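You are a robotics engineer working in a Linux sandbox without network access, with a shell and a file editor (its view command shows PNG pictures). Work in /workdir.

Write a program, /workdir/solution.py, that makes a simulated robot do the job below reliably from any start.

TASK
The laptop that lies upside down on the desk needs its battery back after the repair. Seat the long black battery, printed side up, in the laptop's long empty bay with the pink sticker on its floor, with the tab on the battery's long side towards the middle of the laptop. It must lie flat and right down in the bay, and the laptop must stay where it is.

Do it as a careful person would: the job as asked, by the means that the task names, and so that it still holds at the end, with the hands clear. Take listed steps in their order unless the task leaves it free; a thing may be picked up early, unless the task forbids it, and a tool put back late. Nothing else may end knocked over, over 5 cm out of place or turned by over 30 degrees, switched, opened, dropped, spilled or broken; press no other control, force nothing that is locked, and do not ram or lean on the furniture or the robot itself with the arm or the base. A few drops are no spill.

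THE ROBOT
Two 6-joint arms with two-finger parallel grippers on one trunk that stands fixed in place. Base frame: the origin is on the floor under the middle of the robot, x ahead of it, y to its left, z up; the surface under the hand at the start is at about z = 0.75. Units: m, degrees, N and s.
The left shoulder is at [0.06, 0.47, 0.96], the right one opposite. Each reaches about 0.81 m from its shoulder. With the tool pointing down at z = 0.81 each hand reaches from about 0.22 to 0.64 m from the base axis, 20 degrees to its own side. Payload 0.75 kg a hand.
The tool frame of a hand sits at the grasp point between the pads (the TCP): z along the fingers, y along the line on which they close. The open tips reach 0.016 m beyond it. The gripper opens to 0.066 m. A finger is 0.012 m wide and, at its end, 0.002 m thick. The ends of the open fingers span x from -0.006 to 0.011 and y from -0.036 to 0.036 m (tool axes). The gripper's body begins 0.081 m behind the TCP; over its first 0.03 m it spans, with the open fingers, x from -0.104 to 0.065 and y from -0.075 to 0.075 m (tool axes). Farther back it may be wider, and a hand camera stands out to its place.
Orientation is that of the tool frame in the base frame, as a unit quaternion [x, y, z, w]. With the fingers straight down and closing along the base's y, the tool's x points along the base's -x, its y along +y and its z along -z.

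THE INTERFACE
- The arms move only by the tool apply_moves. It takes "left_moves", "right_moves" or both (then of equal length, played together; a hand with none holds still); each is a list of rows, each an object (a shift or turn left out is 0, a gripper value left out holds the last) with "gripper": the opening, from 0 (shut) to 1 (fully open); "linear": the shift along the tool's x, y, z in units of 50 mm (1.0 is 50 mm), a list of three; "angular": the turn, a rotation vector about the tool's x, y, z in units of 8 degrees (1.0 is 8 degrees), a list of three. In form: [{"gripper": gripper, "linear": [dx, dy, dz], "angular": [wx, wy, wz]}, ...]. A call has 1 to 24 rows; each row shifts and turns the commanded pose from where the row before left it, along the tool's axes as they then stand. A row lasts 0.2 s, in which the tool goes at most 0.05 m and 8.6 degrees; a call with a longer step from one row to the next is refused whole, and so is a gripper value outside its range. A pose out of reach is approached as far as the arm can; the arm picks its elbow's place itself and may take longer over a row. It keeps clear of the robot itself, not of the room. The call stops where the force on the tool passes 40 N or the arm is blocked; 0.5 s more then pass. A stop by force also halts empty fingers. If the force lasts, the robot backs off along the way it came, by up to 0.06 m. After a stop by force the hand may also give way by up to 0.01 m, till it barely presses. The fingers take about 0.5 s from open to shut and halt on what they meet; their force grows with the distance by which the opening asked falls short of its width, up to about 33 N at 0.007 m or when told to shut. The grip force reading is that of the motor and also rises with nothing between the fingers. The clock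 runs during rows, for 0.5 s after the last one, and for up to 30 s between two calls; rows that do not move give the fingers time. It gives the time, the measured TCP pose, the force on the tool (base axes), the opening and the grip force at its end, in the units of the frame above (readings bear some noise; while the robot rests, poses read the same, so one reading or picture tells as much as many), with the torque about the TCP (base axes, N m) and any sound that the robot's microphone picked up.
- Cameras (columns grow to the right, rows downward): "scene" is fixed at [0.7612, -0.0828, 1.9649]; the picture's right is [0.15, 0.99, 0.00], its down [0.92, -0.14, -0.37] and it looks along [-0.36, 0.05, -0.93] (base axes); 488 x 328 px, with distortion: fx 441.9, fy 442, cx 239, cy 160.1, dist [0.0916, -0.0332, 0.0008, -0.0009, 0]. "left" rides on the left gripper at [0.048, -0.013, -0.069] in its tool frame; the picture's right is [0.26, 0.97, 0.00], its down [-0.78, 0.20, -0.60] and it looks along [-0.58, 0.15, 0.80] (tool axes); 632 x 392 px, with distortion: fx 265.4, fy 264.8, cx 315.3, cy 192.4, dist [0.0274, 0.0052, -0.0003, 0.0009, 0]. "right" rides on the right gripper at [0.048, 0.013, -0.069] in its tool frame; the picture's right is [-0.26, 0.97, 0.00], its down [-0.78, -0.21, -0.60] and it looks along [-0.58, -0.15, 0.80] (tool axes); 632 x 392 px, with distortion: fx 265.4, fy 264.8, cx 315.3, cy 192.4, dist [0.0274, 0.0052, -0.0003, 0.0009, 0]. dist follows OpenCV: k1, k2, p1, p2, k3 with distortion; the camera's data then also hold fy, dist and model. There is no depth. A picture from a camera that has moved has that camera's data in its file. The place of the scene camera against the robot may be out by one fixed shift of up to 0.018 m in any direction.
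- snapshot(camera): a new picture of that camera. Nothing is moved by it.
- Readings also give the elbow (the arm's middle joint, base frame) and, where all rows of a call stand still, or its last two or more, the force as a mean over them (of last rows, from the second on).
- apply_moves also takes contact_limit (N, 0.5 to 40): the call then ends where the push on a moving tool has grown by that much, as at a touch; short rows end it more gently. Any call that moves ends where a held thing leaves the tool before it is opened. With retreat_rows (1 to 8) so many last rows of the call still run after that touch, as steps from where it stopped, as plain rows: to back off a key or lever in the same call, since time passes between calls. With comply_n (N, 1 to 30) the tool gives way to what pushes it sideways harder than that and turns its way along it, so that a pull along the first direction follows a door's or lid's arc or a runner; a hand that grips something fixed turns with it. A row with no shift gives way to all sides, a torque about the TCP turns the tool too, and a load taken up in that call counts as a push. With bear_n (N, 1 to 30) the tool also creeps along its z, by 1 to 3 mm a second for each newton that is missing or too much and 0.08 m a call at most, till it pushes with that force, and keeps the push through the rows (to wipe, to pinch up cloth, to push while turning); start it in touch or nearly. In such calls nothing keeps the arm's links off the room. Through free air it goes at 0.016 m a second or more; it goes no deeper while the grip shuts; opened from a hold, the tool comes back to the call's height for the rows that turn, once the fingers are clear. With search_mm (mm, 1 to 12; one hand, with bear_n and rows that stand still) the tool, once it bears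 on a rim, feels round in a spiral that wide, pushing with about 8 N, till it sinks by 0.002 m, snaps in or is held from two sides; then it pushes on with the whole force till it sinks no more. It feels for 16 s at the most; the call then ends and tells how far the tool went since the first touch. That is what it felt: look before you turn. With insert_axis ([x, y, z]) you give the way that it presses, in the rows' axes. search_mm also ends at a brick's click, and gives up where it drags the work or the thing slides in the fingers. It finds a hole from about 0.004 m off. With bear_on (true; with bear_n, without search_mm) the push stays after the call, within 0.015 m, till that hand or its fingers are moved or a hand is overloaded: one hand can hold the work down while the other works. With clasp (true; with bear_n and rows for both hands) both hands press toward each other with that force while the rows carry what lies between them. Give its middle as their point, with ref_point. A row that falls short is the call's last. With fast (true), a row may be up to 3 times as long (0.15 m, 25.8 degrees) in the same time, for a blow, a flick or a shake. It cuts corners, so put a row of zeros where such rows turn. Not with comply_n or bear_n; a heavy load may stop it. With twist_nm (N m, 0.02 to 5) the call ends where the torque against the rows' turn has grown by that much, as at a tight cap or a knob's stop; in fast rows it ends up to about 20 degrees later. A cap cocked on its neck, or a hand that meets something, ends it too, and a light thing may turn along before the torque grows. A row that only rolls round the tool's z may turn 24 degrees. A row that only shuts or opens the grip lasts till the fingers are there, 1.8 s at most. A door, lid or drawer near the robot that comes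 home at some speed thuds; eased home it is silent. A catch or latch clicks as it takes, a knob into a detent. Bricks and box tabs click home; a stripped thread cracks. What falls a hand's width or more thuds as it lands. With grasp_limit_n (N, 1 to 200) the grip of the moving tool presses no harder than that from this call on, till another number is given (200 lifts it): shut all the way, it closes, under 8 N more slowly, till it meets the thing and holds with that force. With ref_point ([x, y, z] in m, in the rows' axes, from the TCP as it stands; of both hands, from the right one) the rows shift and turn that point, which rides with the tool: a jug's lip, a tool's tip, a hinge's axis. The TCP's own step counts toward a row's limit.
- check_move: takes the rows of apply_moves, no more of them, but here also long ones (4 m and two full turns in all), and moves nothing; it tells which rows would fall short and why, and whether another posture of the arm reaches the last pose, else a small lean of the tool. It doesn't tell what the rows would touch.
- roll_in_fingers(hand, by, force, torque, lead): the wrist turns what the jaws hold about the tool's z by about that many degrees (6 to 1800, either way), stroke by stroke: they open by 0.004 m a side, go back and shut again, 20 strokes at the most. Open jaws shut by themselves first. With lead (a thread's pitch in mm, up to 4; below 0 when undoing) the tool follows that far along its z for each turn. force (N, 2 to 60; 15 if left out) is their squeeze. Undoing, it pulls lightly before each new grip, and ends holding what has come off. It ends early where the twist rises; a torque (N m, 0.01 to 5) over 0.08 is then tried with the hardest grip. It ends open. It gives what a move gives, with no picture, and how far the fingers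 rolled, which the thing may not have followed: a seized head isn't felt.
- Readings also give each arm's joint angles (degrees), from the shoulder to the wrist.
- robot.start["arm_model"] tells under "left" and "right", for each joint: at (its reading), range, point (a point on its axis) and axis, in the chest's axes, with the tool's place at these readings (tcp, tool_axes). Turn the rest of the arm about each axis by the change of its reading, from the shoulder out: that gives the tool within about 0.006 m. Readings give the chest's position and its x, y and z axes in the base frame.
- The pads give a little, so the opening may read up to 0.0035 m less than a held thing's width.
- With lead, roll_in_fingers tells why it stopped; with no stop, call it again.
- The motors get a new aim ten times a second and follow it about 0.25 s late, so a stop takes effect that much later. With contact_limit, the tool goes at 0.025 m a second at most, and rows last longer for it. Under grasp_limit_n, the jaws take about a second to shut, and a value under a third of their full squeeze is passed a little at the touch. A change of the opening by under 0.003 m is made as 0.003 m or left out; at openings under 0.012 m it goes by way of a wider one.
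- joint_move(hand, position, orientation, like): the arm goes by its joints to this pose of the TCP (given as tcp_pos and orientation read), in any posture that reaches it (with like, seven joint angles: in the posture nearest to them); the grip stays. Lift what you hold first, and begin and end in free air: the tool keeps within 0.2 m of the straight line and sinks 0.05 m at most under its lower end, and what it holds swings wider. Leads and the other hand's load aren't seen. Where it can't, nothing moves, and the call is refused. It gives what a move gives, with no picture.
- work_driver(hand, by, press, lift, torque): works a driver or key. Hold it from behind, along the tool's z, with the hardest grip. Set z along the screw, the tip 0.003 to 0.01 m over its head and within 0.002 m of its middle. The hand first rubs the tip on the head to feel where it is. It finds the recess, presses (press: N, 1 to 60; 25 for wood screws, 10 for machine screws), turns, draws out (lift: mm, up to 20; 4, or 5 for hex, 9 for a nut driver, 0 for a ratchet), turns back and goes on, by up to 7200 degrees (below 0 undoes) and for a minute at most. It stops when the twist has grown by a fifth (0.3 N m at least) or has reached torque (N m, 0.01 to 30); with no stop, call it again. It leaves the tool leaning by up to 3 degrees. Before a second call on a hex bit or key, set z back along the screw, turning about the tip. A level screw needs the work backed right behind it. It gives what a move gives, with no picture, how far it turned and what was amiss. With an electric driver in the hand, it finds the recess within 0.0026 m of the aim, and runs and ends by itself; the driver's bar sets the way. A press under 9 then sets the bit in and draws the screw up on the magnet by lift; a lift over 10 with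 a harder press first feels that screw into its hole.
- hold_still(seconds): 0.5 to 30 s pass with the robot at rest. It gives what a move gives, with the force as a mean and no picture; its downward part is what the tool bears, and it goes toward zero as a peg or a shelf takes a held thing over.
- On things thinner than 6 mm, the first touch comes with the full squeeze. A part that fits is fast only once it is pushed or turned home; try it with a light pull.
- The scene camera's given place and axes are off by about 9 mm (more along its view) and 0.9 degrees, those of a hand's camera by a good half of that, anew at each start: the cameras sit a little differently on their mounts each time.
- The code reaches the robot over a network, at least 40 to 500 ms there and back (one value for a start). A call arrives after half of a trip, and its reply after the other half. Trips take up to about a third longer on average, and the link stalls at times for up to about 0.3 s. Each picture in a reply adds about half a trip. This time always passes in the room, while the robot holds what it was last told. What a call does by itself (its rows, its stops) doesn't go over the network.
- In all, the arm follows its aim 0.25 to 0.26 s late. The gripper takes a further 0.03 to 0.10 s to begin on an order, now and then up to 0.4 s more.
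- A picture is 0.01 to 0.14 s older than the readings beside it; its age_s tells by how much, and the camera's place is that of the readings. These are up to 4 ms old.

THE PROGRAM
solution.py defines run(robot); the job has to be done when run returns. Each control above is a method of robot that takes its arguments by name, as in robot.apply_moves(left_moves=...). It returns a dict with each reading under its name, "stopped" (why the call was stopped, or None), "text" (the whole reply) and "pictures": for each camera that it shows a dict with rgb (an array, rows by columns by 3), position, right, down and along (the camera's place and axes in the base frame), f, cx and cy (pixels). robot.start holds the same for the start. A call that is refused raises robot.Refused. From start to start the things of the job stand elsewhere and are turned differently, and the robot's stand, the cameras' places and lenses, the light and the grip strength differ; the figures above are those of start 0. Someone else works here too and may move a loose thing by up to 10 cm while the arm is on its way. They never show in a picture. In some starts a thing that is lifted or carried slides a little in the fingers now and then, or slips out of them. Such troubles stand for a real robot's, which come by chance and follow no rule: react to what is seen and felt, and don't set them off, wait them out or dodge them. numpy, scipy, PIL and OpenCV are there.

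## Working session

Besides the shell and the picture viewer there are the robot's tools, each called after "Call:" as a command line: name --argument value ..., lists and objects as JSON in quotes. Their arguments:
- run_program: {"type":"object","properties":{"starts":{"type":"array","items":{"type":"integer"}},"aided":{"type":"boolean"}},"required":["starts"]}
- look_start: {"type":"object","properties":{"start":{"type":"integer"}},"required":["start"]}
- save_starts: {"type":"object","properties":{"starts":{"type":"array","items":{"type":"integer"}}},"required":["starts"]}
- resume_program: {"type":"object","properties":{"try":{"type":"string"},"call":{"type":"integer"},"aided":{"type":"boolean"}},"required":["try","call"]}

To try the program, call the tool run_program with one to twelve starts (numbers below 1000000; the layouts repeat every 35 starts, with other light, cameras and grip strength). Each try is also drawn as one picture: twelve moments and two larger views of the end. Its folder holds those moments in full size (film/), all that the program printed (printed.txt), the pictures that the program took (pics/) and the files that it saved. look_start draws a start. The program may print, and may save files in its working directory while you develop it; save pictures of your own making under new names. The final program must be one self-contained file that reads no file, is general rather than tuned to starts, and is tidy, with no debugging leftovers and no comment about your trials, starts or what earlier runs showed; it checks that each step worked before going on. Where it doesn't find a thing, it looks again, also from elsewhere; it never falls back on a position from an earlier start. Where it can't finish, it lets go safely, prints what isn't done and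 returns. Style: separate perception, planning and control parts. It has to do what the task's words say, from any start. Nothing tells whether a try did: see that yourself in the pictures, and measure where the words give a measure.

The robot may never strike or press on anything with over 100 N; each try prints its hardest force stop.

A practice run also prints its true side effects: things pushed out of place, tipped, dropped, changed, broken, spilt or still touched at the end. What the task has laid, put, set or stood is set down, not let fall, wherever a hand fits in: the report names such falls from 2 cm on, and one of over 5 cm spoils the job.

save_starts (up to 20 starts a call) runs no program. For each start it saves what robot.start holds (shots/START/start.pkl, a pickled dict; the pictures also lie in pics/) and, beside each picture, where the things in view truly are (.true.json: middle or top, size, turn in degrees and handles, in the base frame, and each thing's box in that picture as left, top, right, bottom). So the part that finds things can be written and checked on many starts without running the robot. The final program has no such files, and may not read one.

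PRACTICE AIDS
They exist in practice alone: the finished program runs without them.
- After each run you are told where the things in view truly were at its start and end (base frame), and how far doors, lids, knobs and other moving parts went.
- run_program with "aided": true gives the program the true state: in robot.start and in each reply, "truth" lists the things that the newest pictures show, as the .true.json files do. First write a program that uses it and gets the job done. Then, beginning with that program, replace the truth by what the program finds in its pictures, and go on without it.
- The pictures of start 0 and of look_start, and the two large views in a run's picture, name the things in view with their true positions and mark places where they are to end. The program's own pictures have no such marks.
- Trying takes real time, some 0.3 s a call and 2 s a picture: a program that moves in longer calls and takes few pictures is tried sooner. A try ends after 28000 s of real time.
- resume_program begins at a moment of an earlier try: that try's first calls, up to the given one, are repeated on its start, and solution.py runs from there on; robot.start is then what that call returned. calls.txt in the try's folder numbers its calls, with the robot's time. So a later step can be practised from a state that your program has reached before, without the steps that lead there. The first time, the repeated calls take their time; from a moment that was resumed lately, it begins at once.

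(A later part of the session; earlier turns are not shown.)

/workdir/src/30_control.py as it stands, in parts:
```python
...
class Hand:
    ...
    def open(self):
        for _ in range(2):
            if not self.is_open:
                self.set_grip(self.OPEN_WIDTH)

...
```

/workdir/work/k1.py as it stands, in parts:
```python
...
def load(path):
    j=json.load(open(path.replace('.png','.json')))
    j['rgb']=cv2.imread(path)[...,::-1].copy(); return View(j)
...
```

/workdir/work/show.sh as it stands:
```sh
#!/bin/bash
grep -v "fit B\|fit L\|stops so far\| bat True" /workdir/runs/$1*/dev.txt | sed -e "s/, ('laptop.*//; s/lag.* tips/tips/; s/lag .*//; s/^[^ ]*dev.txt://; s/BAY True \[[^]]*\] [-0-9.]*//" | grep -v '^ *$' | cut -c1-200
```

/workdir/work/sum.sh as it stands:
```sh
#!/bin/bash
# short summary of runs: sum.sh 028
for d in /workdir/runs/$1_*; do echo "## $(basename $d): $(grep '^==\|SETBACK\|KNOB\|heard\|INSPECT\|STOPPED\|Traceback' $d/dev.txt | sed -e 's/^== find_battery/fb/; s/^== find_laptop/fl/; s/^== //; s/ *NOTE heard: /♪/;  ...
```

Call:
run_program --starts '[140,145,146,147,148,149,150,151,152,153,154,155]'

```text
start 140: the program ran to its end; ended at 246 s after 129 calls; force stops 0; side effects: none; picture: runs/039_start140/film.png
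truly, at the start (base frame, m): laptop battery middle [0.452, -0.169, 0.759], turned -61.0 degrees; battery bay top [0.43, 0.127, 0.766], turned -90.0 degrees; memory clip on the battery side middle [0.48, 0.17, 0.777], slid to 0.0 (shut 0.0, open 0.004); battery lock slider middle [0.461, 0.225, 0.777], slid to 0.0 (shut 0.0, open 0.006); blue memory module middle [0.515, 0.159, 0.775], turned -90.0 degrees; laptop middle [0.52, 0.167, 0.771], turned -90.0 degrees; laptop lid middle [0.52, 0.167, 0.754], turned to -0.0 degrees (shut 0.0, open 130.0); white antenna wire middle [0.574, 0.162, 0.782]; black antenna wire middle [0.578, 0.165, 0.782]; cross head screwdriver middle [0.523, -0.35, 0.758], turned -90.0 degrees; usb charger middle [0.704, -0.238, 0.764], turned 124.0 degrees; brown notebook cover middle [0.636, -0.436, 0.765], turned to -0.0 degrees (shut 0.0, open 180.0); brown notebook middle [0.636, -0.435, 0.761], turned -78.0 degrees
truly, at the end (base frame, m): laptop battery middle [0.436, 0.127, 0.775], turned -90.0 degrees; battery bay top [0.43, 0.127, 0.766], turned -90.0 degrees; battery lock slider middle [0.461, 0.225, 0.777], slid to 0.0 (shut 0.0, open 0.006); cross head screwdriver middle [0.523, -0.35, 0.758], turned -90.0 degrees; memory clip on the battery side middle [0.48, 0.17, 0.777], slid to 0.0 (shut 0.0, open 0.004); laptop middle [0.52, 0.167, 0.771], turned -90.0 degrees; brown notebook cover middle [0.636, -0.436, 0.765], turned to -0.0 degrees (shut 0.0, open 180.0); brown notebook middle [0.636, -0.435, 0.761], turned -78.0 degrees; blue memory module middle [0.515, 0.159, 0.775], turned -90.0 degrees; laptop lid middle [0.52, 0.167, 0.754], turned to -0.0 degrees (shut 0.0, open 130.0); white antenna wire middle [0.575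, 0.16, 0.782]; black antenna wire middle [0.579, 0.164, 0.782]; green notebook cover middle [0.689, -0.486, 0.757], turned to -0.0 degrees (shut 0.0, open 180.0); green notebook middle [0.689, -0.485, 0.753], turned -94.0 degrees
truly, parts that move: memory clip on the battery side slides from 0 (shut) to 4 (open) mm: 0 at the start, 0 to 0 on the way, 0 at the end; battery lock slider slides from 0 (shut) to 6 (open) mm: 0 at the start, 0 to 6 on the way, 0 at the end; laptop lid turns from 0 (shut) to 130 (open) degrees: -0 at the start, -0 to -0 on the way, -0 at the end; brown notebook cover turns from 0 (shut) to 180 (open) degrees: -0 at the start, -0 to -0 on the way, -0 at the end; green notebook cover turns from 0 (shut) to 180 (open) degrees: -0 at the start, -0 to -0 on the way, -0 at the end; memory clip on the disk side slides from 0 (shut) to 4 (open) mm: 0 at the start, 0 to 0 on the way, 0 at the end
Setback: the battery has been moved.
Setback: the battery slipped out of the fingers.
Setback: the battery slipped out of the fingers.
The battery is seated and its lock is shut again.

start 145: the program ran to its end; ended at 220 s after 116 calls; force stops 0; side effects: none; picture: runs/039_start145/film.png
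truly, at the start (base frame, m): laptop battery middle [0.514, -0.211, 0.759], turned -94.0 degrees; battery bay top [0.48, 0.127, 0.766], turned -90.0 degrees; memory clip on the battery side middle [0.53, 0.17, 0.777], slid to 0.0 (shut 0.0, open 0.004); battery lock slider middle [0.511, 0.225, 0.777], slid to 0.0 (shut 0.0, open 0.006); blue memory module middle [0.565, 0.159, 0.775], turned -90.0 degrees; laptop middle [0.57, 0.167, 0.771], turned -90.0 degrees; cross head screwdriver middle [0.573, -0.35, 0.758], turned -90.0 degrees; laptop lid middle [0.57, 0.167, 0.754], turned to -0.0 degrees (shut 0.0, open 130.0); white antenna wire middle [0.624, 0.162, 0.782]; black antenna wire middle [0.628, 0.165, 0.782]; brown notebook cover middle [0.686, -0.436, 0.765], turned to -0.0 degrees (shut 0.0, open 180.0); brown notebook middle [0.686, -0.435, 0.761], turned -78.0 degrees; usb charger middle [0.754, -0.238, 0.764], turned 124.0 degrees; white usb plug middle [0.792, -0.213, 0.764], turned 124.0 degrees
truly, at the end (base frame, m): laptop battery middle [0.486, 0.127, 0.775], turned -90.0 degrees; battery bay top [0.481, 0.127, 0.766], turned -90.0 degrees; battery lock slider middle [0.512, 0.225, 0.777], slid to 0.0 (shut 0.0, open 0.006); cross head screwdriver middle [0.573, -0.35, 0.758], turned -90.0 degrees; memory clip on the battery side middle [0.531, 0.17, 0.777], slid to 0.0 (shut 0.0, open 0.004); laptop middle [0.571, 0.167, 0.771], turned -90.0 degrees; blue memory module middle [0.566, 0.159, 0.775], turned -90.0 degrees; brown notebook cover middle [0.686, -0.436, 0.765], turned to -0.0 degrees (shut 0.0, open 180.0); brown notebook middle [0.686, -0.435, 0.761], turned -78.0 degrees; laptop lid middle [0.571, 0.167, 0.754], turned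 to -0.0 degrees (shut 0.0, open 130.0)
truly, parts that move: memory clip on the battery side slides from 0 (shut) to 4 (open) mm: 0 at the start, 0 to 0 on the way, 0 at the end; battery lock slider slides from 0 (shut) to 6 (open) mm: 0 at the start, 0 to 6 on the way, 0 at the end; laptop lid turns from 0 (shut) to 130 (open) degrees: -0 at the start, -0 to -0 on the way, -0 at the end; brown notebook cover turns from 0 (shut) to 180 (open) degrees: -0 at the start, -0 to -0 on the way, -0 at the end; memory clip on the disk side slides from 0 (shut) to 4 (open) mm: 0 at the start, 0 to 0 on the way, 0 at the end; green notebook cover turns from 0 (shut) to 180 (open) degrees: -0 at the start, -0 to -0 on the way, -0 at the end
The battery is seated and its lock is shut again.

start 146: the program ran to its end; ended at 173 s after 112 calls; force stops 0; side effects: none; picture: runs/039_start146/film.png
truly, at the start (base frame, m): laptop battery middle [0.43, -0.173, 0.759], turned -69.0 degrees; battery bay top [0.38, 0.077, 0.766], turned -90.0 degrees; battery lock slider middle [0.411, 0.175, 0.777], slid to 0.0 (shut 0.0, open 0.006); memory clip on the battery side middle [0.43, 0.12, 0.777], slid to 0.0 (shut 0.0, open 0.004); blue memory module middle [0.465, 0.109, 0.775], turned -90.0 degrees; laptop middle [0.47, 0.117, 0.771], turned -90.0 degrees; laptop lid middle [0.47, 0.117, 0.754], turned to -0.0 degrees (shut 0.0, open 130.0); white antenna wire middle [0.524, 0.112, 0.782]; black antenna wire middle [0.528, 0.115, 0.782]; cross head screwdriver middle [0.473, -0.4, 0.758], turned -90.0 degrees; usb charger middle [0.654, -0.288, 0.764], turned 124.0 degrees; white usb plug middle [0.692, -0.263, 0.764], turned 124.0 degrees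; brown notebook cover middle [0.586, -0.486, 0.765], turned to -0.0 degrees (shut 0.0, open 180.0); brown notebook middle [0.586, -0.485, 0.761], turned -78.0 degrees; green notebook cover middle [0.639, -0.536, 0.757], turned to -0.0 degrees (shut 0.0, open 180.0); green notebook middle [0.639, -0.535, 0.753], turned -94.0 degrees
truly, at the end (base frame, m): laptop battery middle [0.386, 0.077, 0.775], turned -90.0 degrees; battery bay top [0.38, 0.077, 0.766], turned -90.0 degrees; cross head screwdriver middle [0.473, -0.4, 0.758], turned -90.0 degrees; battery lock slider middle [0.411, 0.175, 0.777], slid to -0.0 (shut 0.0, open 0.006); brown notebook cover middle [0.586, -0.486, 0.765], turned to -0.0 degrees (shut 0.0, open 180.0); brown notebook middle [0.586, -0.485, 0.761], turned -78.0 degrees; laptop middle [0.47, 0.117, 0.771], turned -90.0 degrees; memory clip on the battery side middle [0.43, 0.12, 0.777], slid to 0.0 (shut 0.0, open 0.004); green notebook cover middle [0.639, -0.536, 0.757], turned to -0.0 degrees (shut 0.0, open 180.0); green notebook middle [0.639, -0.535, 0.753], turned -94.0 degrees; blue memory module middle [0.465, 0.109, 0.775], turned -90.0 degrees; laptop lid middle [0.47, 0.117, 0.754], turned to -0.0 degrees (shut 0.0, open 130.0); black antenna wire middle [0.528, 0.115, 0.782]; white antenna wire middle [0.524, 0.112, 0.782]; usb charger middle [0.654, -0.288, 0.764], turned 124.0 degrees
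truly, parts that move: battery lock slider slides from 0 (shut) to 6 (open) mm: 0 at the start, 0 to 6 on the way, -0 at the end; memory clip on the battery side slides from 0 (shut) to 4 (open) mm: 0 at the start, 0 to 0 on the way, 0 at the end; laptop lid turns from 0 (shut) to 130 (open) degrees: -0 at the start, -0 to -0 on the way, -0 at the end; brown notebook cover turns from 0 (shut) to 180 (open) degrees: -0 at the start, -0 to -0 on the way, -0 at the end; green notebook cover turns from 0 (shut) to 180 (open) degrees: -0 at the start, -0 to -0 on the way, -0 at the end; memory clip on the disk side slides from 0 (shut) to 4 (open) mm: 0 at the start, 0 to 0 on the way, 0 at the end
The battery is seated and its lock is shut again.

start 147: the program ran to its end; ended at 190 s after 93 calls; force stops 0; side effects: none; picture: runs/039_start147/film.png
truly, at the start (base frame, m): laptop battery middle [0.478, -0.198, 0.759], turned 31.0 degrees; battery bay top [0.43, 0.127, 0.766], turned -90.0 degrees; memory clip on the battery side middle [0.48, 0.17, 0.777], slid to 0.0 (shut 0.0, open 0.004); battery lock slider middle [0.461, 0.225, 0.777], slid to 0.0 (shut 0.0, open 0.006); blue memory module middle [0.515, 0.159, 0.775], turned -90.0 degrees; laptop middle [0.52, 0.167, 0.771], turned -90.0 degrees; laptop lid middle [0.52, 0.167, 0.754], turned to -0.0 degrees (shut 0.0, open 130.0); white antenna wire middle [0.574, 0.162, 0.782]; black antenna wire middle [0.578, 0.165, 0.782]; cross head screwdriver middle [0.523, -0.35, 0.758], turned -90.0 degrees; usb charger middle [0.704, -0.238, 0.764], turned 124.0 degrees; brown notebook cover middle [0.636, -0.436, 0.765], turned to -0.0 degrees (shut 0.0, open 180.0); brown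 notebook middle [0.636, -0.435, 0.761], turned -78.0 degrees
truly, at the end (base frame, m): laptop battery middle [0.435, 0.127, 0.775], turned -90.0 degrees; battery bay top [0.43, 0.127, 0.766], turned -90.0 degrees; battery lock slider middle [0.461, 0.225, 0.777], slid to 0.0 (shut 0.0, open 0.006); cross head screwdriver middle [0.523, -0.35, 0.758], turned -90.0 degrees; memory clip on the battery side middle [0.48, 0.17, 0.777], slid to 0.0 (shut 0.0, open 0.004); laptop middle [0.52, 0.167, 0.771], turned -90.0 degrees; brown notebook cover middle [0.636, -0.436, 0.765], turned to -0.0 degrees (shut 0.0, open 180.0); brown notebook middle [0.636, -0.435, 0.761], turned -78.0 degrees; blue memory module middle [0.515, 0.159, 0.775], turned -90.0 degrees; laptop lid middle [0.52, 0.167, 0.754], turned to -0.0 degrees (shut 0.0, open 130.0); white antenna wire middle [0.574, 0.162, 0.782]; black antenna wire middle [0.578, 0.165, 0.782]; green notebook cover middle [0.689, -0.486, 0.757], turned to -0.0 degrees (shut 0.0, open 180.0); green notebook middle [0.689, -0.485, 0.753], turned -94.0 degrees
truly, parts that move: memory clip on the battery side slides from 0 (shut) to 4 (open) mm: 0 at the start, 0 to 0 on the way, 0 at the end; battery lock slider slides from 0 (shut) to 6 (open) mm: 0 at the start, 0 to 6 on the way, 0 at the end; laptop lid turns from 0 (shut) to 130 (open) degrees: -0 at the start, -0 to -0 on the way, -0 at the end; brown notebook cover turns from 0 (shut) to 180 (open) degrees: -0 at the start, -0 to -0 on the way, -0 at the end; green notebook cover turns from 0 (shut) to 180 (open) degrees: -0 at the start, -0 to -0 on the way, -0 at the end; memory clip on the disk side slides from 0 (shut) to 4 (open) mm: 0 at the start, 0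 to 0 on the way, 0 at the end
Setback: the battery slipped out of the fingers.
The battery is seated and its lock is shut again.

start 148: the program ran to its end; ended at 1057 s after 665 calls; force stops 0; side effects: none; picture: runs/039_start148/film.png
truly, at the start (base frame, m): laptop battery middle [0.577, -0.165, 0.759], turned -174.0 degrees; battery bay top [0.48, 0.078, 0.766], turned -90.0 degrees; case screw middle [0.456, -0.039, 0.777], turned -90.0 degrees; battery lock slider middle [0.511, 0.175, 0.777], slid to 0.0 (shut 0.0, open 0.006); memory clip on the battery side middle [0.53, 0.12, 0.777], slid to 0.0 (shut 0.0, open 0.004); cross head screwdriver middle [0.574, -0.4, 0.758], turned -90.0 degrees; blue memory module middle [0.565, 0.11, 0.775], turned -90.0 degrees; laptop middle [0.57, 0.118, 0.771], turned -90.0 degrees; laptop lid middle [0.57, 0.117, 0.754], turned to -0.0 degrees (shut 0.0, open 130.0); white antenna wire middle [0.624, 0.112, 0.782]; black antenna wire middle [0.628, 0.115, 0.782]; usb charger middle [0.754, -0.288, 0.764], turned 124.0 degrees; brown notebook cover middle [0.686, -0.485, 0.765], turned to -0.0 degrees (shut 0.0, open 180.0); white usb plug middle [0.792, -0.263, 0.764], turned 124.0 degrees; brown notebook middle [0.686, -0.485, 0.761], turned -78.0 degrees
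truly, at the end (base frame, m): laptop battery middle [0.373, -0.017, 0.759], turned -92.0 degrees; battery bay top [0.48, 0.077, 0.766], turned -90.0 degrees; cross head screwdriver middle [0.574, -0.4, 0.758], turned -90.0 degrees; battery lock slider middle [0.511, 0.175, 0.777], slid to 0.0001 (shut 0.0, open 0.006); brown notebook cover middle [0.686, -0.485, 0.765], turned to -0.0 degrees (shut 0.0, open 180.0); memory clip on the battery side middle [0.53, 0.12, 0.777], slid to 0.0 (shut 0.0, open 0.004); brown notebook middle [0.686, -0.485, 0.761], turned -78.0 degrees; laptop middle [0.57, 0.117, 0.771], turned -90.0 degrees
truly, parts that move: battery lock slider slides from 0 (shut) to 6 (open) mm: 0 at the start, 0 to 6 on the way, 0.1 at the end; memory clip on the battery side slides from 0 (shut) to 4 (open) mm: 0 at the start, 0 to 0 on the way, 0 at the end; laptop lid turns from 0 (shut) to 130 (open) degrees: -0 at the start, -0 to -0 on the way, -0 at the end; brown notebook cover turns from 0 (shut) to 180 (open) degrees: -0 at the start, -0 to -0 on the way, -0 at the end; memory clip on the disk side slides from 0 (shut) to 4 (open) mm: 0 at the start, 0 to 0 on the way, 0 at the end; green notebook cover turns from 0 (shut) to 180 (open) degrees: -0 at the start, -0 to -0 on the way, -0 at the end
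Setback: the left arm can't reach the next pose.
Setback: the left arm can't reach the next pose.
Setback: the left arm can't reach the next pose.
Setback: the left arm can't reach the next pose.
Setback: the left arm can't reach the next pose.
Setback: the left arm can't reach the next pose.
Setback: the left arm can't reach the next pose.
Setback: the left arm can't reach the next pose.
Setback: the left arm can't reach the next pose.
Setback: the left arm can't reach the next pose.
Setback: the left arm can't reach the next pose.
Setback: the left arm can't reach the next pose.
Setback: the left arm can't reach the next pose.
Setback: the left arm can't reach the next pose.
Setback: the left arm can't reach the next pose.
Setback: the left arm can't reach the next pose.
Setback: the left arm can't reach the next pose.
Setback: the left arm can't reach the next pose.
Setback: the left arm can't reach the next pose.
Setback: the left arm can't reach the next pose.
Not done: the battery isn't seated (the left arm can't reach the next pose).

start 149: the program ran to its end; ended at 223 s after 135 calls; force stops 4, the hardest at 40 N; side effects: battery latch was changed; picture: runs/039_start149/film.png
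truly, at the start (base frame, m): laptop battery middle [0.482, -0.15, 0.759], turned -75.0 degrees; battery bay top [0.38, 0.127, 0.766], turned -90.0 degrees; memory clip on the battery side middle [0.43, 0.17, 0.777], slid to 0.0 (shut 0.0, open 0.004); battery lock slider middle [0.411, 0.225, 0.777], slid to 0.0 (shut 0.0, open 0.006); blue memory module middle [0.465, 0.159, 0.775], turned -90.0 degrees; laptop middle [0.47, 0.167, 0.771], turned -90.0 degrees; laptop lid middle [0.47, 0.167, 0.754], turned to -0.0 degrees (shut 0.0, open 130.0); white antenna wire middle [0.524, 0.162, 0.782]; black antenna wire middle [0.528, 0.165, 0.782]; cross head screwdriver middle [0.473, -0.35, 0.758], turned -90.0 degrees; usb charger middle [0.654, -0.238, 0.764], turned 124.0 degrees; white usb plug middle [0.692, -0.213, 0.764], turned 124.0 degrees; brown notebook cover middle [0.586, -0.436, 0.765], turned to -0.0 degrees (shut 0.0, open 180.0); brown notebook middle [0.586, -0.435, 0.761], turned -78.0 degrees
truly, at the end (base frame, m): laptop battery middle [0.368, 0.146, 0.775], turned -95.0 degrees; battery bay top [0.362, 0.146, 0.766], turned -95.0 degrees; battery lock slider middle [0.407, 0.24, 0.777], slid to 0.006 (shut 0.0, open 0.006); cross head screwdriver middle [0.473, -0.35, 0.758], turned -90.0 degrees; memory clip on the battery side middle [0.416, 0.185, 0.777], slid to 0.0 (shut 0.0, open 0.004); laptop middle [0.455, 0.178, 0.771], turned -95.0 degrees; brown notebook cover middle [0.586, -0.436, 0.765], turned to -0.0 degrees (shut 0.0, open 180.0); brown notebook middle [0.586, -0.435, 0.761], turned -78.0 degrees; blue memory module middle [0.449, 0.171, 0.775], turned -95.0 degrees; memory clip on the disk side middle [0.485, 0.179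, 0.777], slid to 0.0 (shut 0.0, open 0.004); laptop lid middle [0.455, 0.178, 0.754], turned to -0.0 degrees (shut 0.0, open 130.0); white antenna wire middle [0.509, 0.168, 0.782]; black antenna wire middle [0.513, 0.171, 0.782]; green notebook cover middle [0.639, -0.486, 0.757], turned to -0.0 degrees (shut 0.0, open 180.0); green notebook middle [0.639, -0.485, 0.753], turned -94.0 degrees
truly, parts that move: memory clip on the battery side slides from 0 (shut) to 4 (open) mm: 0 at the start, 0 to 0 on the way, 0 at the end; battery lock slider slides from 0 (shut) to 6 (open) mm: 0 at the start, 0 to 6 on the way, 6 at the end; laptop lid turns from 0 (shut) to 130 (open) degrees: -0 at the start, -0 to -0 on the way, -0 at the end; brown notebook cover turns from 0 (shut) to 180 (open) degrees: -0 at the start, -0 to -0 on the way, -0 at the end; green notebook cover turns from 0 (shut) to 180 (open) degrees: -0 at the start, -0 to -0 on the way, -0 at the end; memory clip on the disk side slides from 0 (shut) to 4 (open) mm: 0 at the start, 0 to 0 on the way, 0 at the end
Setback: the left arm is blocked.
Setback: the lock's knob isn't seen.
Setback: the lock's knob isn't seen.
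Setback: the lock's knob isn't seen.
Not done: the battery lock isn't seen to be shut (the lock's knob isn't seen).

start 150: the program ran to its end; ended at 204 s after 118 calls; force stops 0; side effects: none; picture: runs/039_start150/film.png
truly, at the start (base frame, m): laptop battery middle [0.42, -0.106, 0.759], turned 163.0 degrees; battery bay top [0.43, 0.177, 0.766], turned -90.0 degrees; memory clip on the battery side middle [0.48, 0.22, 0.777], slid to 0.0 (shut 0.0, open 0.004); battery lock slider middle [0.461, 0.275, 0.777], slid to 0.0 (shut 0.0, open 0.006); blue memory module middle [0.515, 0.209, 0.775], turned -90.0 degrees; case screw middle [0.406, 0.06, 0.777], turned -90.0 degrees; laptop middle [0.52, 0.217, 0.771], turned -90.0 degrees; memory clip on the disk side middle [0.55, 0.22, 0.777], slid to 0.0 (shut 0.0, open 0.004); laptop lid middle [0.52, 0.217, 0.754], turned to -0.0 degrees (shut 0.0, open 130.0); white antenna wire middle [0.574, 0.212, 0.782]; black antenna wire middle [0.578, 0.215, 0.782]; cross head screwdriver middle [0.523, -0.3, 0.758], turned -90.0 degrees
truly, at the end (base frame, m): laptop battery middle [0.436, 0.177, 0.775], turned -90.0 degrees; battery bay top [0.431, 0.177, 0.766], turned -90.0 degrees; battery lock slider middle [0.461, 0.275, 0.777], slid to 0.0 (shut 0.0, open 0.006); memory clip on the battery side middle [0.481, 0.22, 0.777], slid to 0.0 (shut 0.0, open 0.004); laptop middle [0.52, 0.217, 0.771], turned -90.0 degrees; cross head screwdriver middle [0.523, -0.3, 0.758], turned -90.0 degrees; blue memory module middle [0.515, 0.209, 0.775], turned -90.0 degrees; laptop lid middle [0.52, 0.217, 0.754], turned to -0.0 degrees (shut 0.0, open 130.0); brown notebook cover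 middle [0.636, -0.386, 0.765], turned to -0.0 degrees (shut 0.0, open 180.0); brown notebook middle [0.636, -0.385, 0.761], turned -78.0 degrees; white antenna wire middle [0.575, 0.212, 0.782]; black antenna wire middle [0.579, 0.215, 0.782]; green notebook cover middle [0.689, -0.436, 0.757], turned to -0.0 degrees (shut 0.0, open 180.0); green notebook middle [0.689, -0.435, 0.753], turned -94.0 degrees
truly, parts that move: memory clip on the battery side slides from 0 (shut) to 4 (open) mm: 0 at the start, 0 to 0 on the way, 0 at the end; battery lock slider slides from 0 (shut) to 6 (open) mm: 0 at the start, 0 to 6 on the way, 0 at the end; memory clip on the disk side slides from 0 (shut) to 4 (open) mm: 0 at the start, 0 to 0 on the way, 0 at the end; laptop lid turns from 0 (shut) to 130 (open) degrees: -0 at the start, -0 to -0 on the way, -0 at the end; brown notebook cover turns from 0 (shut) to 180 (open) degrees: -0 at the start, -0 to -0 on the way, -0 at the end; green notebook cover turns from 0 (shut) to 180 (open) degrees: -0 at the start, -0 to -0 on the way, -0 at the end
The battery is seated and its lock is shut again.

start 151: the program ran to its end; ended at 260 s after 138 calls; force stops 3, the hardest at 40 N; side effects: none; picture: runs/039_start151/film.png
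truly, at the start (base frame, m): laptop battery middle [0.575, -0.114, 0.759], turned 33.0 degrees; battery bay top [0.48, 0.177, 0.766], turned -90.0 degrees; memory clip on the battery side middle [0.53, 0.22, 0.777], slid to 0.0 (shut 0.0, open 0.004); battery lock slider middle [0.511, 0.275, 0.777], slid to 0.0 (shut 0.0, open 0.006); blue memory module middle [0.565, 0.209, 0.775], turned -90.0 degrees; laptop middle [0.57, 0.217, 0.771], turned -90.0 degrees; laptop lid middle [0.57, 0.217, 0.754], turned to -0.0 degrees (shut 0.0, open 130.0); white antenna wire middle [0.624, 0.212, 0.782]; black antenna wire middle [0.628, 0.215, 0.782]; cross head screwdriver middle [0.573, -0.3, 0.758], turned -90.0 degrees
truly, at the end (base frame, m): laptop battery middle [0.486, 0.177, 0.775], turned -90.0 degrees; battery bay top [0.48, 0.177, 0.766], turned -90.0 degrees; battery lock slider middle [0.512, 0.275, 0.777], slid to -0.0 (shut 0.0, open 0.006); memory clip on the battery side middle [0.531, 0.22, 0.777], slid to 0.0 (shut 0.0, open 0.004); laptop middle [0.57, 0.217, 0.771], turned -90.0 degrees; cross head screwdriver middle [0.573, -0.3, 0.758], turned -90.0 degrees; blue memory module middle [0.565, 0.209, 0.775], turned -90.0 degrees; white antenna wire middle [0.624, 0.212, 0.782]; black antenna wire middle [0.629, 0.215, 0.782]; brown notebook cover middle [0.686, -0.386, 0.765], turned to -0.0 degrees (shut 0.0, open 180.0); brown notebook middle [0.686, -0.385, 0.761], turned -78.0 degrees
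truly, parts that move: memory clip on the battery side slides from 0 (shut) to 4 (open) mm: 0 at the start, 0 to 0 on the way, 0 at the end; battery lock slider slides from 0 (shut) to 6 (open) mm: 0 at the start, 0 to 6 on the way, -0 at the end; laptop lid turns from 0 (shut) to 130 (open) degrees: -0 at the start, -0 to -0 on the way, -0 at the end; brown notebook cover turns from 0 (shut) to 180 (open) degrees: -0 at the start, -0 to -0 on the way, -0 at the end; memory clip on the disk side slides from 0 (shut) to 4 (open) mm: 0 at the start, 0 to 0 on the way, 0 at the end; green notebook cover turns from 0 (shut) to 180 (open) degrees: -0 at the start, -0 to -0 on the way, -0 at the end
Setback: the battery went out of sight.
The battery is seated and its lock is shut again.

start 152: the program ran to its end; ended at 1004 s after 715 calls; force stops 72, the hardest at 40 N; side effects: none; picture: runs/039_start152/film.png
truly, at the start (base frame, m): laptop battery middle [0.539, -0.248, 0.759], turned -112.0 degrees; battery bay top [0.48, 0.077, 0.766], turned -90.0 degrees; cross head screwdriver middle [0.573, -0.4, 0.758], turned -90.0 degrees; battery lock slider middle [0.511, 0.175, 0.777], slid to 0.0 (shut 0.0, open 0.006); blue memory module middle [0.565, 0.109, 0.775], turned -90.0 degrees; laptop middle [0.57, 0.117, 0.771], turned -90.0 degrees; laptop lid middle [0.57, 0.117, 0.754], turned to -0.0 degrees (shut 0.0, open 130.0); white antenna wire middle [0.624, 0.112, 0.782]; black antenna wire middle [0.628, 0.115, 0.782]; brown notebook cover middle [0.686, -0.486, 0.765], turned to -0.0 degrees (shut 0.0, open 180.0)
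truly, at the end (base frame, m): laptop battery middle [0.373, -0.017, 0.759], turned -90.0 degrees; battery bay top [0.48, 0.077, 0.766], turned -90.0 degrees; cross head screwdriver middle [0.573, -0.4, 0.758], turned -90.0 degrees; battery lock slider middle [0.511, 0.175, 0.777], slid to 0.0 (shut 0.0, open 0.006); brown notebook cover middle [0.686, -0.486, 0.765], turned to -0.0 degrees (shut 0.0, open 180.0); memory clip on the battery side middle [0.53, 0.12, 0.777], slid to 0.0 (shut 0.0, open 0.004); brown notebook middle [0.686, -0.485, 0.761], turned -78.0 degrees; laptop middle [0.57, 0.117, 0.771], turned -90.0 degrees
truly, parts that move: battery lock slider slides from 0 (shut) to 6 (open) mm: 0 at the start, 0 to 6 on the way, 0 at the end; laptop lid turns from 0 (shut) to 130 (open) degrees: -0 at the start, -0 to -0 on the way, -0 at the end; brown notebook cover turns from 0 (shut) to 180 (open) degrees: -0 at the start, -0 to -0 on the way, -0 at the end; memory clip on the battery side slides from 0 (shut) to 4 (open) mm: 0 at the start, 0 to 0 on the way, 0 at the end; memory clip on the disk side slides from 0 (shut) to 4 (open) mm: 0 at the start, 0 to 0 on the way, 0 at the end; green notebook cover turns from 0 (shut) to 180 (open) degrees: -0 at the start, -0 to -0 on the way, -0 at the end
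Setback: the left arm can't reach the next pose.
Setback: the left arm is blocked.
Setback: the left arm can't reach the next pose.
Setback: the left arm is blocked.
Setback: the left arm is blocked.
Setback: the battery didn't come up.
Setback: the left arm can't reach the next pose.
Setback: the left arm can't reach the next pose.
Setback: the left arm can't reach the next pose.
Setback: the left arm can't reach the next pose.
Setback: the left arm can't reach the next pose.
Setback: the left arm can't reach the next pose.
Setback: the left arm can't reach the next pose.
Setback: the left arm is blocked.
Setback: the left arm can't reach the next pose.
Setback: the left arm can't reach the next pose.
Setback: the left arm can't reach the next pose.
Setback: the left arm can't reach the next pose.
Setback: the left arm is blocked.
Setback: the left arm is blocked.
Not done: the battery isn't seated (the left arm is blocked).

start 153: the program ran to its end; ended at 260 s after 132 calls; force stops 0; side effects: none; picture: runs/039_start153/film.png
truly, at the start (base frame, m): laptop battery middle [0.44, -0.127, 0.759], turned -164.0 degrees; battery bay top [0.43, 0.127, 0.766], turned -90.0 degrees; battery lock slider middle [0.461, 0.225, 0.777], slid to 0.0 (shut 0.0, open 0.006); case screw middle [0.406, 0.01, 0.777], turned -90.0 degrees; memory clip on the battery side middle [0.48, 0.17, 0.777], slid to 0.0 (shut 0.0, open 0.004); blue memory module middle [0.515, 0.159, 0.775], turned -90.0 degrees; laptop middle [0.52, 0.167, 0.771], turned -90.0 degrees; memory clip on the disk side middle [0.55, 0.17, 0.777], slid to 0.0 (shut 0.0, open 0.004); laptop lid middle [0.52, 0.167, 0.754], turned to -0.0 degrees (shut 0.0, open 130.0);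 white antenna wire middle [0.574, 0.162, 0.782]; black antenna wire middle [0.578, 0.165, 0.782]; cross head screwdriver middle [0.523, -0.35, 0.758], turned -90.0 degrees; usb charger middle [0.704, -0.238, 0.764], turned 124.0 degrees; white usb plug middle [0.742, -0.213, 0.764], turned 124.0 degrees; brown notebook cover middle [0.636, -0.436, 0.765], turned to -0.0 degrees (shut 0.0, open 180.0); brown notebook middle [0.636, -0.435, 0.761], turned -78.0 degrees
truly, at the end (base frame, m): laptop battery middle [0.436, 0.127, 0.775], turned -90.0 degrees; battery bay top [0.431, 0.127, 0.766], turned -90.0 degrees; battery lock slider middle [0.462, 0.225, 0.777], slid to -0.0 (shut 0.0, open 0.006); cross head screwdriver middle [0.523, -0.35, 0.758], turned -90.0 degrees; memory clip on the battery side middle [0.481, 0.17, 0.777], slid to 0.0 (shut 0.0, open 0.004); laptop middle [0.521, 0.167, 0.771], turned -90.0 degrees; brown notebook cover middle [0.636, -0.436, 0.765], turned to -0.0 degrees (shut 0.0, open 180.0); brown notebook middle [0.636, -0.435, 0.761], turned -78.0 degrees; blue memory module middle [0.516, 0.159, 0.775], turned -90.0 degrees; white antenna wire middle [0.575, 0.162, 0.782]; black antenna wire middle [0.579, 0.165, 0.782]; green notebook cover middle [0.689, -0.486, 0.757], turned to -0.0 degrees (shut 0.0, open 180.0); green notebook middle [0.689, -0.485, 0.753], turned -94.0 degrees
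truly, parts that move: battery lock slider slides from 0 (shut) to 6 (open) mm: 0 at the start, 0 to 6 on the way, -0 at the end; memory clip on the battery side slides from 0 (shut) to 4 (open) mm: 0 at the start, 0 to 0 on the way, 0 at the end; memory clip on the disk side slides from 0 (shut) to 4 (open) mm: 0 at the start, 0 to 0 on the way, 0 at the end; laptop lid turns from 0 (shut) to 130 (open) degrees: -0 at the start, -0 to -0 on the way, -0 at the end; brown notebook cover turns from 0 (shut) to 180 (open) degrees: -0 at the start, -0 to -0 on the way, -0 at the end; green notebook cover turns from 0 (shut) to 180 (open) degrees: -0 at the start, -0 to -0 on the way, -0 at the end
The battery is seated and its lock is shut again.

start 154: the program ran to its end; ended at 1839 s after 1227 calls; force stops 69, the hardest at 40 N; side effects: none; picture: runs/039_start154/film.png
truly, at the start (base frame, m): laptop battery middle [0.579, -0.269, 0.759], turned -151.0 degrees; battery bay top [0.48, 0.078, 0.766], turned -90.0 degrees; cross head screwdriver middle [0.574, -0.4, 0.758], turned -90.0 degrees; brown notebook cover middle [0.686, -0.485, 0.765], turned to -0.0 degrees (shut 0.0, open 180.0); brown notebook middle [0.686, -0.485, 0.761], turned -78.0 degrees; battery lock slider middle [0.511, 0.175, 0.777], slid to 0.0 (shut 0.0, open 0.006); usb charger middle [0.754, -0.288, 0.764], turned 124.0 degrees; blue memory module middle [0.565, 0.11, 0.775], turned -90.0 degrees; laptop middle [0.57, 0.118, 0.771], turned -90.0 degrees; white usb plug middle [0.792, -0.263, 0.764], turned 124.0 degrees; laptop lid middle [0.57, 0.117, 0.754], turned to -0.0 degrees (shut 0.0, open 130.0); green notebook cover middle [0.739, -0.535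, 0.757], turned to -0.0 degrees (shut 0.0, open 180.0); green notebook middle [0.739, -0.535, 0.753], turned -94.0 degrees; white antenna wire middle [0.624, 0.112, 0.782]
truly, at the end (base frame, m): laptop battery middle [0.464, 0.083, 0.782], turned -92.0 degrees; battery bay top [0.466, 0.081, 0.766], turned -92.0 degrees; cross head screwdriver middle [0.574, -0.4, 0.758], turned -90.0 degrees; battery lock slider middle [0.501, 0.178, 0.777], slid to -0.0 (shut 0.0, open 0.006); memory clip on the battery side middle [0.518, 0.123, 0.777], slid to 0.0 (shut 0.0, open 0.004); brown notebook cover middle [0.686, -0.485, 0.765], turned to -0.0 degrees (shut 0.0, open 180.0); brown notebook middle [0.686, -0.485, 0.761], turned -78.0 degrees; laptop middle [0.558, 0.118, 0.771], turned -92.0 degrees
truly, parts that move: brown notebook cover turns from 0 (shut) to 180 (open) degrees: -0 at the start, -0 to -0 on the way, -0 at the end; battery lock slider slides from 0 (shut) to 6 (open) mm: 0 at the start, 0 to 6 on the way, -0 at the end; laptop lid turns from 0 (shut) to 130 (open) degrees: -0 at the start, -0 to -0 on the way, -0 at the end; green notebook cover turns from 0 (shut) to 180 (open) degrees: -0 at the start, -0 to -0 on the way, -0 at the end; memory clip on the battery side slides from 0 (shut) to 4 (open) mm: 0 at the start, 0 to 0 on the way, 0 at the end; memory clip on the disk side slides from 0 (shut) to 4 (open) mm: 0 at the start, 0 to 0 on the way, 0 at the end
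Setback: the left arm can't reach the next pose.
Setback: the left arm can't reach the next pose.
Setback: the left arm can't reach the next pose.
Setback: the left arm can't reach the next pose.
Setback: the left arm is blocked.
Setback: the left arm can't reach the next pose.
Setback: the left arm is blocked.
Setback: the left arm can't reach the next pose.
Setback: the left arm is blocked.
Setback: the left arm can't reach the next pose.
Setback: the left arm can't reach the next pose.
Setback: the left arm is blocked.
Setback: the left arm can't reach the next pose.
Setback: the left arm can't reach the next pose.
Setback: the left arm can't reach the next pose.
Setback: the battery doesn't go right down.
Setback: the battery doesn't go right down.
Setback: the battery doesn't go right down.
Setback: the battery doesn't go right down.
Setback: the battery doesn't go right down.
Not done: the battery isn't seated (the battery doesn't go right down).

start 155: the program ran to its end; ended at 211 s after 124 calls; force stops 0; side effects: none; picture: runs/039_start155/film.png
truly, at the start (base frame, m): laptop battery middle [0.371, -0.169, 0.759], turned 74.0 degrees; battery bay top [0.48, 0.127, 0.766], turned -90.0 degrees; battery lock slider middle [0.511, 0.225, 0.777], slid to 0.0 (shut 0.0, open 0.006); memory clip on the battery side middle [0.53, 0.17, 0.777], slid to 0.0 (shut 0.0, open 0.004); blue memory module middle [0.565, 0.159, 0.775], turned -90.0 degrees; laptop middle [0.57, 0.167, 0.771], turned -90.0 degrees; laptop lid middle [0.57, 0.167, 0.754], turned to -0.0 degrees (shut 0.0, open 130.0)
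truly, at the end (base frame, m): laptop battery middle [0.487, 0.127, 0.775], turned -90.0 degrees; battery bay top [0.481, 0.127, 0.766], turned -90.0 degrees; battery lock slider middle [0.512, 0.224, 0.777], slid to 0.0 (shut 0.0, open 0.006); cross head screwdriver middle [0.573, -0.35, 0.758], turned -90.0 degrees; memory clip on the battery side middle [0.531, 0.17, 0.777], slid to 0.0 (shut 0.0, open 0.004); laptop middle [0.571, 0.167, 0.771], turned -90.0 degrees; blue memory module middle [0.566, 0.159, 0.775], turned -90.0 degrees; brown notebook cover middle [0.686, -0.436, 0.765], turned to -0.0 degrees (shut 0.0, open 180.0); brown notebook middle [0.686, -0.435, 0.761], turned -78.0 degrees; laptop lid middle [0.571, 0.167, 0.754], turned to -0.0 degrees (shut 0.0, open 130.0)
truly, parts that move: battery lock slider slides from 0 (shut) to 6 (open) mm: 0 at the start, 0 to 6 on the way, 0 at the end; memory clip on the battery side slides from 0 (shut) to 4 (open) mm: 0 at the start, 0 to 0 on the way, 0 at the end; laptop lid turns from 0 (shut) to 130 (open) degrees: -0 at the start, -0 to -0 on the way, -0 at the end; brown notebook cover turns from 0 (shut) to 180 (open) degrees: -0 at the start, -0 to -0 on the way, -0 at the end; memory clip on the disk side slides from 0 (shut) to 4 (open) mm: 0 at the start, 0 to 0 on the way, 0 at the end
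Setback: the battery went out of sight.
The battery is seated and its lock is shut again.
```

```bash
cd /workdir
work/sum.sh 039 | grep 'start149\|start151\|start155\|start140\|start147' | cut -c1-900; work/show.sh 039_start149 | grep -B30 -A16 -m1 'SETBACK'
```

```text
## 039_start140: fl slide_lock K0.0 ♪click K5.8 fb relay choose_spot pick_up !! SETBACK the battery has been moved recover fb relay pick_up lay_down  STOPPED stopped in row 1 (right hand): the held thing left the tool; the commanded pose is now the measured one !! SETBACK the battery slipped out of the fingers recover fb pick_up hook_in  STOPPED stopped in row 8 (left hand): the held thing left the tool; the commanded pose is now the measured one !! SETBACK the battery slipped out of the fingers recover fb pick_up hook_in push_home I[-2.5 0.6 9.1 -0.4 9.4 0. ] push_along I[ 0. 0.2 4.1 -0.3 0.5 -0.5] press ♪snap I[-0. -0.1 3.9 0.1 0.4 0. ] slide_lock K5.8 ♪click K-0.3  | The battery is seated and its lock is shut again.
## 039_start147: fl slide_lock K0.0 ♪click K5.8 fb relay choose_spot pick_up lay_down fb pick_up hook_in  STOPPED stopped in row 17 (left hand): the held thing left the tool; the commanded pose is now the measured one !! SETBACK the battery slipped out of the fingers recover fb push_home I[-0.1 0.8 4. -0.3 0.4 -0.4] press ♪snap I[ 0. -0.1 3.8 -0. 0.4 -0.3] slide_lock K6.0 ♪click K0.0  | The battery is seated and its lock is shut again.
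## 039_start149: fl slide_lock K0.0 ♪click K5.8 fb relay choose_spot pick_up lay_down fb pick_up hook_in push_home  STOPPED stopped in row 5 (left hand): the force on the tool passed its limit at 40 N (the readings are from after the stop); the commanded pose is now the measured one  STOPPED stopped in row 6 (left hand): the force on the tool passed its limit at 40 N (the readings are from after the stop); the commanded pose is now the measured one  STOPPED stopped in row 10 (left hand): the force on the tool passed its limit at 40 N (the readings are from after the stop); the commanded pose is now the measured one !! SETBACK the left arm is blocked recover  STOPPED stopped in row 5 (left hand): the force on the tool passed its limit at 40 N (the readings are from after the stop); the commanded pose is now the measured one fb push_home I[ 0.5 1.4 3.9 -0.1 0.3 -0.2] press ♪snap I[ 0.1 -0.
## 039_start151: fl slide_lock K-0.3 ♪click K5.8 fb relay choose_spot  STOPPED stopped in row 3 (right hand): the force on the tool passed its limit at 40 N (the readings are from after the stop); the commanded pose is now the measured one  STOPPED stopped in row 4 (right hand): the force on the tool passed its limit at 40 N (the readings are from after the stop); the commanded pose is now the measured one pick_up !! SETBACK the battery went out of sight recover fb relay pull fb relay pick_up lay_down fb pick_up hook_in  STOPPED stopped in row 3 (left hand): the force on the tool passed its limit at 40 N (the readings are from after the stop); the commanded pose is now the measured one push_home I[-2.4 0.2 8.7 -0.1 9.5 -0.1] push_along I[ 0.3 -0.1 3.7 0. 0.6 0.1] press ♪snap I[ 0. -0.1 3.8 -0. 0.1 0. ] slide_lock K5.8 ♪click K-0.3  | The battery is seated and its lock is shut again.
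## 039_start155: fl slide_lock K-0.3 ♪click K5.8 fb relay choose_spot pick_up !! SETBACK the battery went out of sight recover fb relay pick_up lay_down fb pick_up hook_in push_home I[-2.1 0.8 8.7 -0.2 9.7 0.5] push_along I[ 0.5 -0.2 3.4 0. 0.7 0.3] press ♪snap I[-0. -0.1 3.9 -0.2 0.5 0.2] slide_lock K5.8 ♪click K-0.3  | The battery is seated and its lock is shut again.
 #77 l to [273.5   8.  772.7] miss [-0.2  1.4  0.9 -0.2  0.  -0.1] F [1.5, -4.5, 4.2] 
 #79 grip 0 0.0558 33.2
 #80 l to [273.3   9.8 817.2] miss [-1.1  3.6 -9.3  0.9  0.2  0.3] F [-0.9, 2.1, -12.5] 
 #81 l to [273.3   9.8 817.2] miss [-0.7  1.5 -3.7  0.9  0.4 -0.1] F [-1.9, 3.0, -13.3] 
 #82 held [-1.5  0.4 -1.  -0.1 -0.3  0.1] 0.0558
== hook_in
 #83 l to [270.2   8.8 816.7] miss [ 1.6 -2.3  2.5 -0.6 -0.1  0.5] F [9.0, -22.2, -8.8] 
 #84 l to [366.5 123.7 816.7] miss [-0.8 -3.2  4.3 -0.6 -0.1 -0. ] F [13.5, -17.4, -9.2] 
 #85 l to [369.2 125.8 816.7] miss [-1.1 -0.  -2.4 -0.1  0.2 -0.6] F [-7.0, 8.0, -0.2] 
 #86 held [-1.5  0.4 -1.  -0.1 -0.3  0.1] 0.0558
    ENTRY [-16.4   5.6   5.6  -1.2  -9.6  -1. ] [13.4  4.9  9.5 14.2]
 #87 l to [383.2 117.8 807.9] miss [-1.   2.5 -2.8  0.1  0.1  0.4] F [-16.0, 16.6, 0.3] 
 #88 held [-1.5  0.4 -1.  -0.1 -0.3  0.1] 0.0558
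    ENTRY [-2.5 -1.5  1.4  0.3  0.7 -0. ] [2.6 1.5 1.  2.1]
 #89 l to [384.6 121.3 807.9] miss [-1.1  0.4 -0.3  0.2  0.4 -0.1] F [3.2, -3.9, -9.7] 
 #90 held [-1.5  0.4 -1.  -0.1 -0.3  0.1] 0.0558
    ENTRY [-1.2 -0.7  2.   0.5  0.7  0.1] [1.1 0.5 1.1 2.8]
 #91 l to [384.5 121.4 799.4] miss [ 1.5 -0.9  1.1  0.2  0.1 -0.2] F [-3.2, 2.5, 2.7] 
 #92 held [-1.5  0.4 -1.  -0.1 -0.3  0.1] 0.0558
    ENTRY [ 2.6 -1.4 -4.2 -0.1  0.4 -0.2] [ 1.9  1.5 -4.8 -4.5]
 #93 grip 66 0.064 0.0
 #94 grip 66 0.0642 0.0
== push_home
 #95 l to [384.1 120.1 820.9] miss [ -4.1   4.  -17.6   1.    1.3  -1.2] F [-1.0, 0.6, -24.5] tips [-4.1  3.4  6.5]
   STOPPED stopped in row 5 (left hand): the force on the tool passed its limit at 40 N (the readings are from after the stop); the commanded pose is now the measured one
   NOTE stopped in row 5 (left hand): the force on the tool passed its limit at 40 N (the readings are from after the stop); the commanded pose is now the measured one
   STOPPED stopped in row 6 (left hand): the force on the tool passed its limit at 40 N (the readings are from after the stop); the commanded pose is now the measured one
   NOTE stopped in row 6 (left hand): the force on the tool passed its limit at 40 N (the readings are from after the stop); the commanded pose is now the measured one
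   STOPPED stopped in row 10 (left hand): the force on the tool passed its limit at 40 N (the readings are from after the stop); the commanded pose is now the measured one
   NOTE stopped in row 10 (left hand): the force on the tool passed its limit at 40 N (the readings are from after the stop); the commanded pose is now the measured one
!! SETBACK the left arm is blocked
== recover
   STOPPED stopped in row 5 (left hand): the force on the tool passed its limit at 40 N (the readings are from after the stop); the commanded pose is now the measured one
   NOTE stopped in row 5 (left hand): the force on the tool passed its limit at 40 N (the readings are from after the stop); the commanded pose is now the measured one
 #100 l to [375.3 124.2 860. ] miss [-0.3  1.7  4.3  0.  -0.5  0.9] F [-0.8, 2.9, -8.8] 
== find_battery
 #101 l to [390.6 163.1 912.8] miss [-0.8 -3.8  4.7 -0.8 -0.6  0.6] F [14.5, -14.8, 0.4] 
 #103 l to [369.9 155.5 864.3] miss [ 1.  -0.8  9.4 -0.6 -0.5  0.9] F [3.2, -2.4, 6.4] 
== push_home
 #105 l to [360.9 138.8 825.2] miss [ 2.5  0.8  2.   0.  -0.2 -0.3] F [-0.4, 1.2, 6.3] tips [ 2.3  1.3 30. ]
   INSPECT [ 0.5  1.4  3.9 -0.1  0.3 -0.2] [-13.7 -14.3 -14.  -14.5]
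== press
 #107 grip 0 0.0 23.9
 #108 l to [361.  128.9 808.1] miss [-0.8  2.7 -1.2  0.6  0.  -0.1] F [-10.2, 13.7, 3.8] tips [-0.9 -6.1  9.7]
 #109 l to [361.  128.9 808.1] miss [-1.2  0.7 -0.8  0.3  0.2  0. ] F [-6.7, 7.6, -2.4] tips [-0.9 -8.2 10.1]
 #110 l to [361.  128.9 795.1] miss [ 0.8 -1.6  5.5 -0.3 -0.1  0. ] F [-11.7, 12.5, 12.2] tips [  1.6 -10.2   3.4]
 #111 push_on [-7.3, 8.5, 17.2] [  1.9 -10.4   3.3]
```

```bash
cd /workdir; ls runs/039_start149 runs/039_start149/film | head -40; ls runs/039_start149/pics | tail -30 | head -24 | tr '\n' ' '; sed -n 88,102p runs/039_start149/calls.txt | cut -c1-200; grep -h "grip 66" -A2 runs/039_start1*/dev.txt | grep -B2 -A1 "== push_home" | grep "grip 66" | cut -c1-60 | sort | uniq -c | sort -k6 | head -30
```

```text
runs/039_start149:
calls.txt
dev.txt
film
film.png
pics
printed.txt
rec.pkl
solution.py
state.pkl

runs/039_start149/film:
00_0s.png
01_18s.png
02_33s.png
03_58s.png
04_69s.png
05_86s.png
06_97s.png
07_126s.png
08_141s.png
09_169s.png
10_190s.png
11_223s.png
111_left.json 111_left.png 113_left.json 113_left.png 125_left.json 125_left.png 128_left.json 128_left.png 130_left.json 130_left.png 141_left.json 141_left.png 143_left.json 143_left.png 146_left.json 146_left.png 148_left.json 148_left.png 150_left.json 150_left.png 152_left.json 152_left.png 154_left.json 154_left.png 88 147.5 s snapshot
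89 149.8 s apply_moves
90 150.1 s snapshot
91 152.7 s apply_moves
92 153.0 s snapshot
93 155.3 s apply_moves
94 156.5 s apply_moves
95 158.0 s apply_moves
96 159.6 s apply_moves
97 161.5 s apply_moves
98 164.1 s apply_moves
99 165.9 s apply_moves
100 168.5 s apply_moves
101 169.7 s apply_moves
102 169.9 s snapshot
      1  #77 grip 66 0.0642 0.0
      1  #92 grip 66 0.0646 0.0
      1  #93 grip 66 0.064 0.0
      1  #94 grip 66 0.0642 0.0
      1  #101 grip 66 0.0654 0.1
      1  #77 grip 66 0.0653 0.1
      1  #80 grip 66 0.0648 0.1
      1  #84 grip 66 0.0647 0.1
      1  #91 grip 66 0.0645 0.1
```

```bash
cd /workdir; cat > work/v1.py <<'E'
import pickle,sys,numpy as np,cv2
run=sys.argv[1]; calls=[int(a) for a in sys.argv[3:]]
R=pickle.load(open(f'runs/{run}/rec.pkl','rb'))
ims=[]
for c in calls:
    r=min(R,key=lambda r:abs(r[0]-c)); im=r[2].copy()
    if sys.argv[2]!='full':
        x0,y0,x1,y1,k=map(int,sys.argv[2].split(',')); im=cv2.resize(im[y0:y1,x0:x1],None,fx=k,fy=k,interpolation=cv2.INTER_CUBIC)
    im=(255*(im/255.)**0.7).astype(np.uint8)
    cv2.putText(im,str(r[0]),(5,20),0,0.7,(255,255,0),2); ims.append(im)
while len(ims)%2: ims.append(ims[0]*0)
cv2.imwrite('work/v.png',np.vstack([np.hstack(ims[i:i+2]) for i in range(0,len(ims),2)])[...,::-1])
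E
python3 work/v1.py 039_start149 full 90 92 102 106
```

```text
(no output)
```

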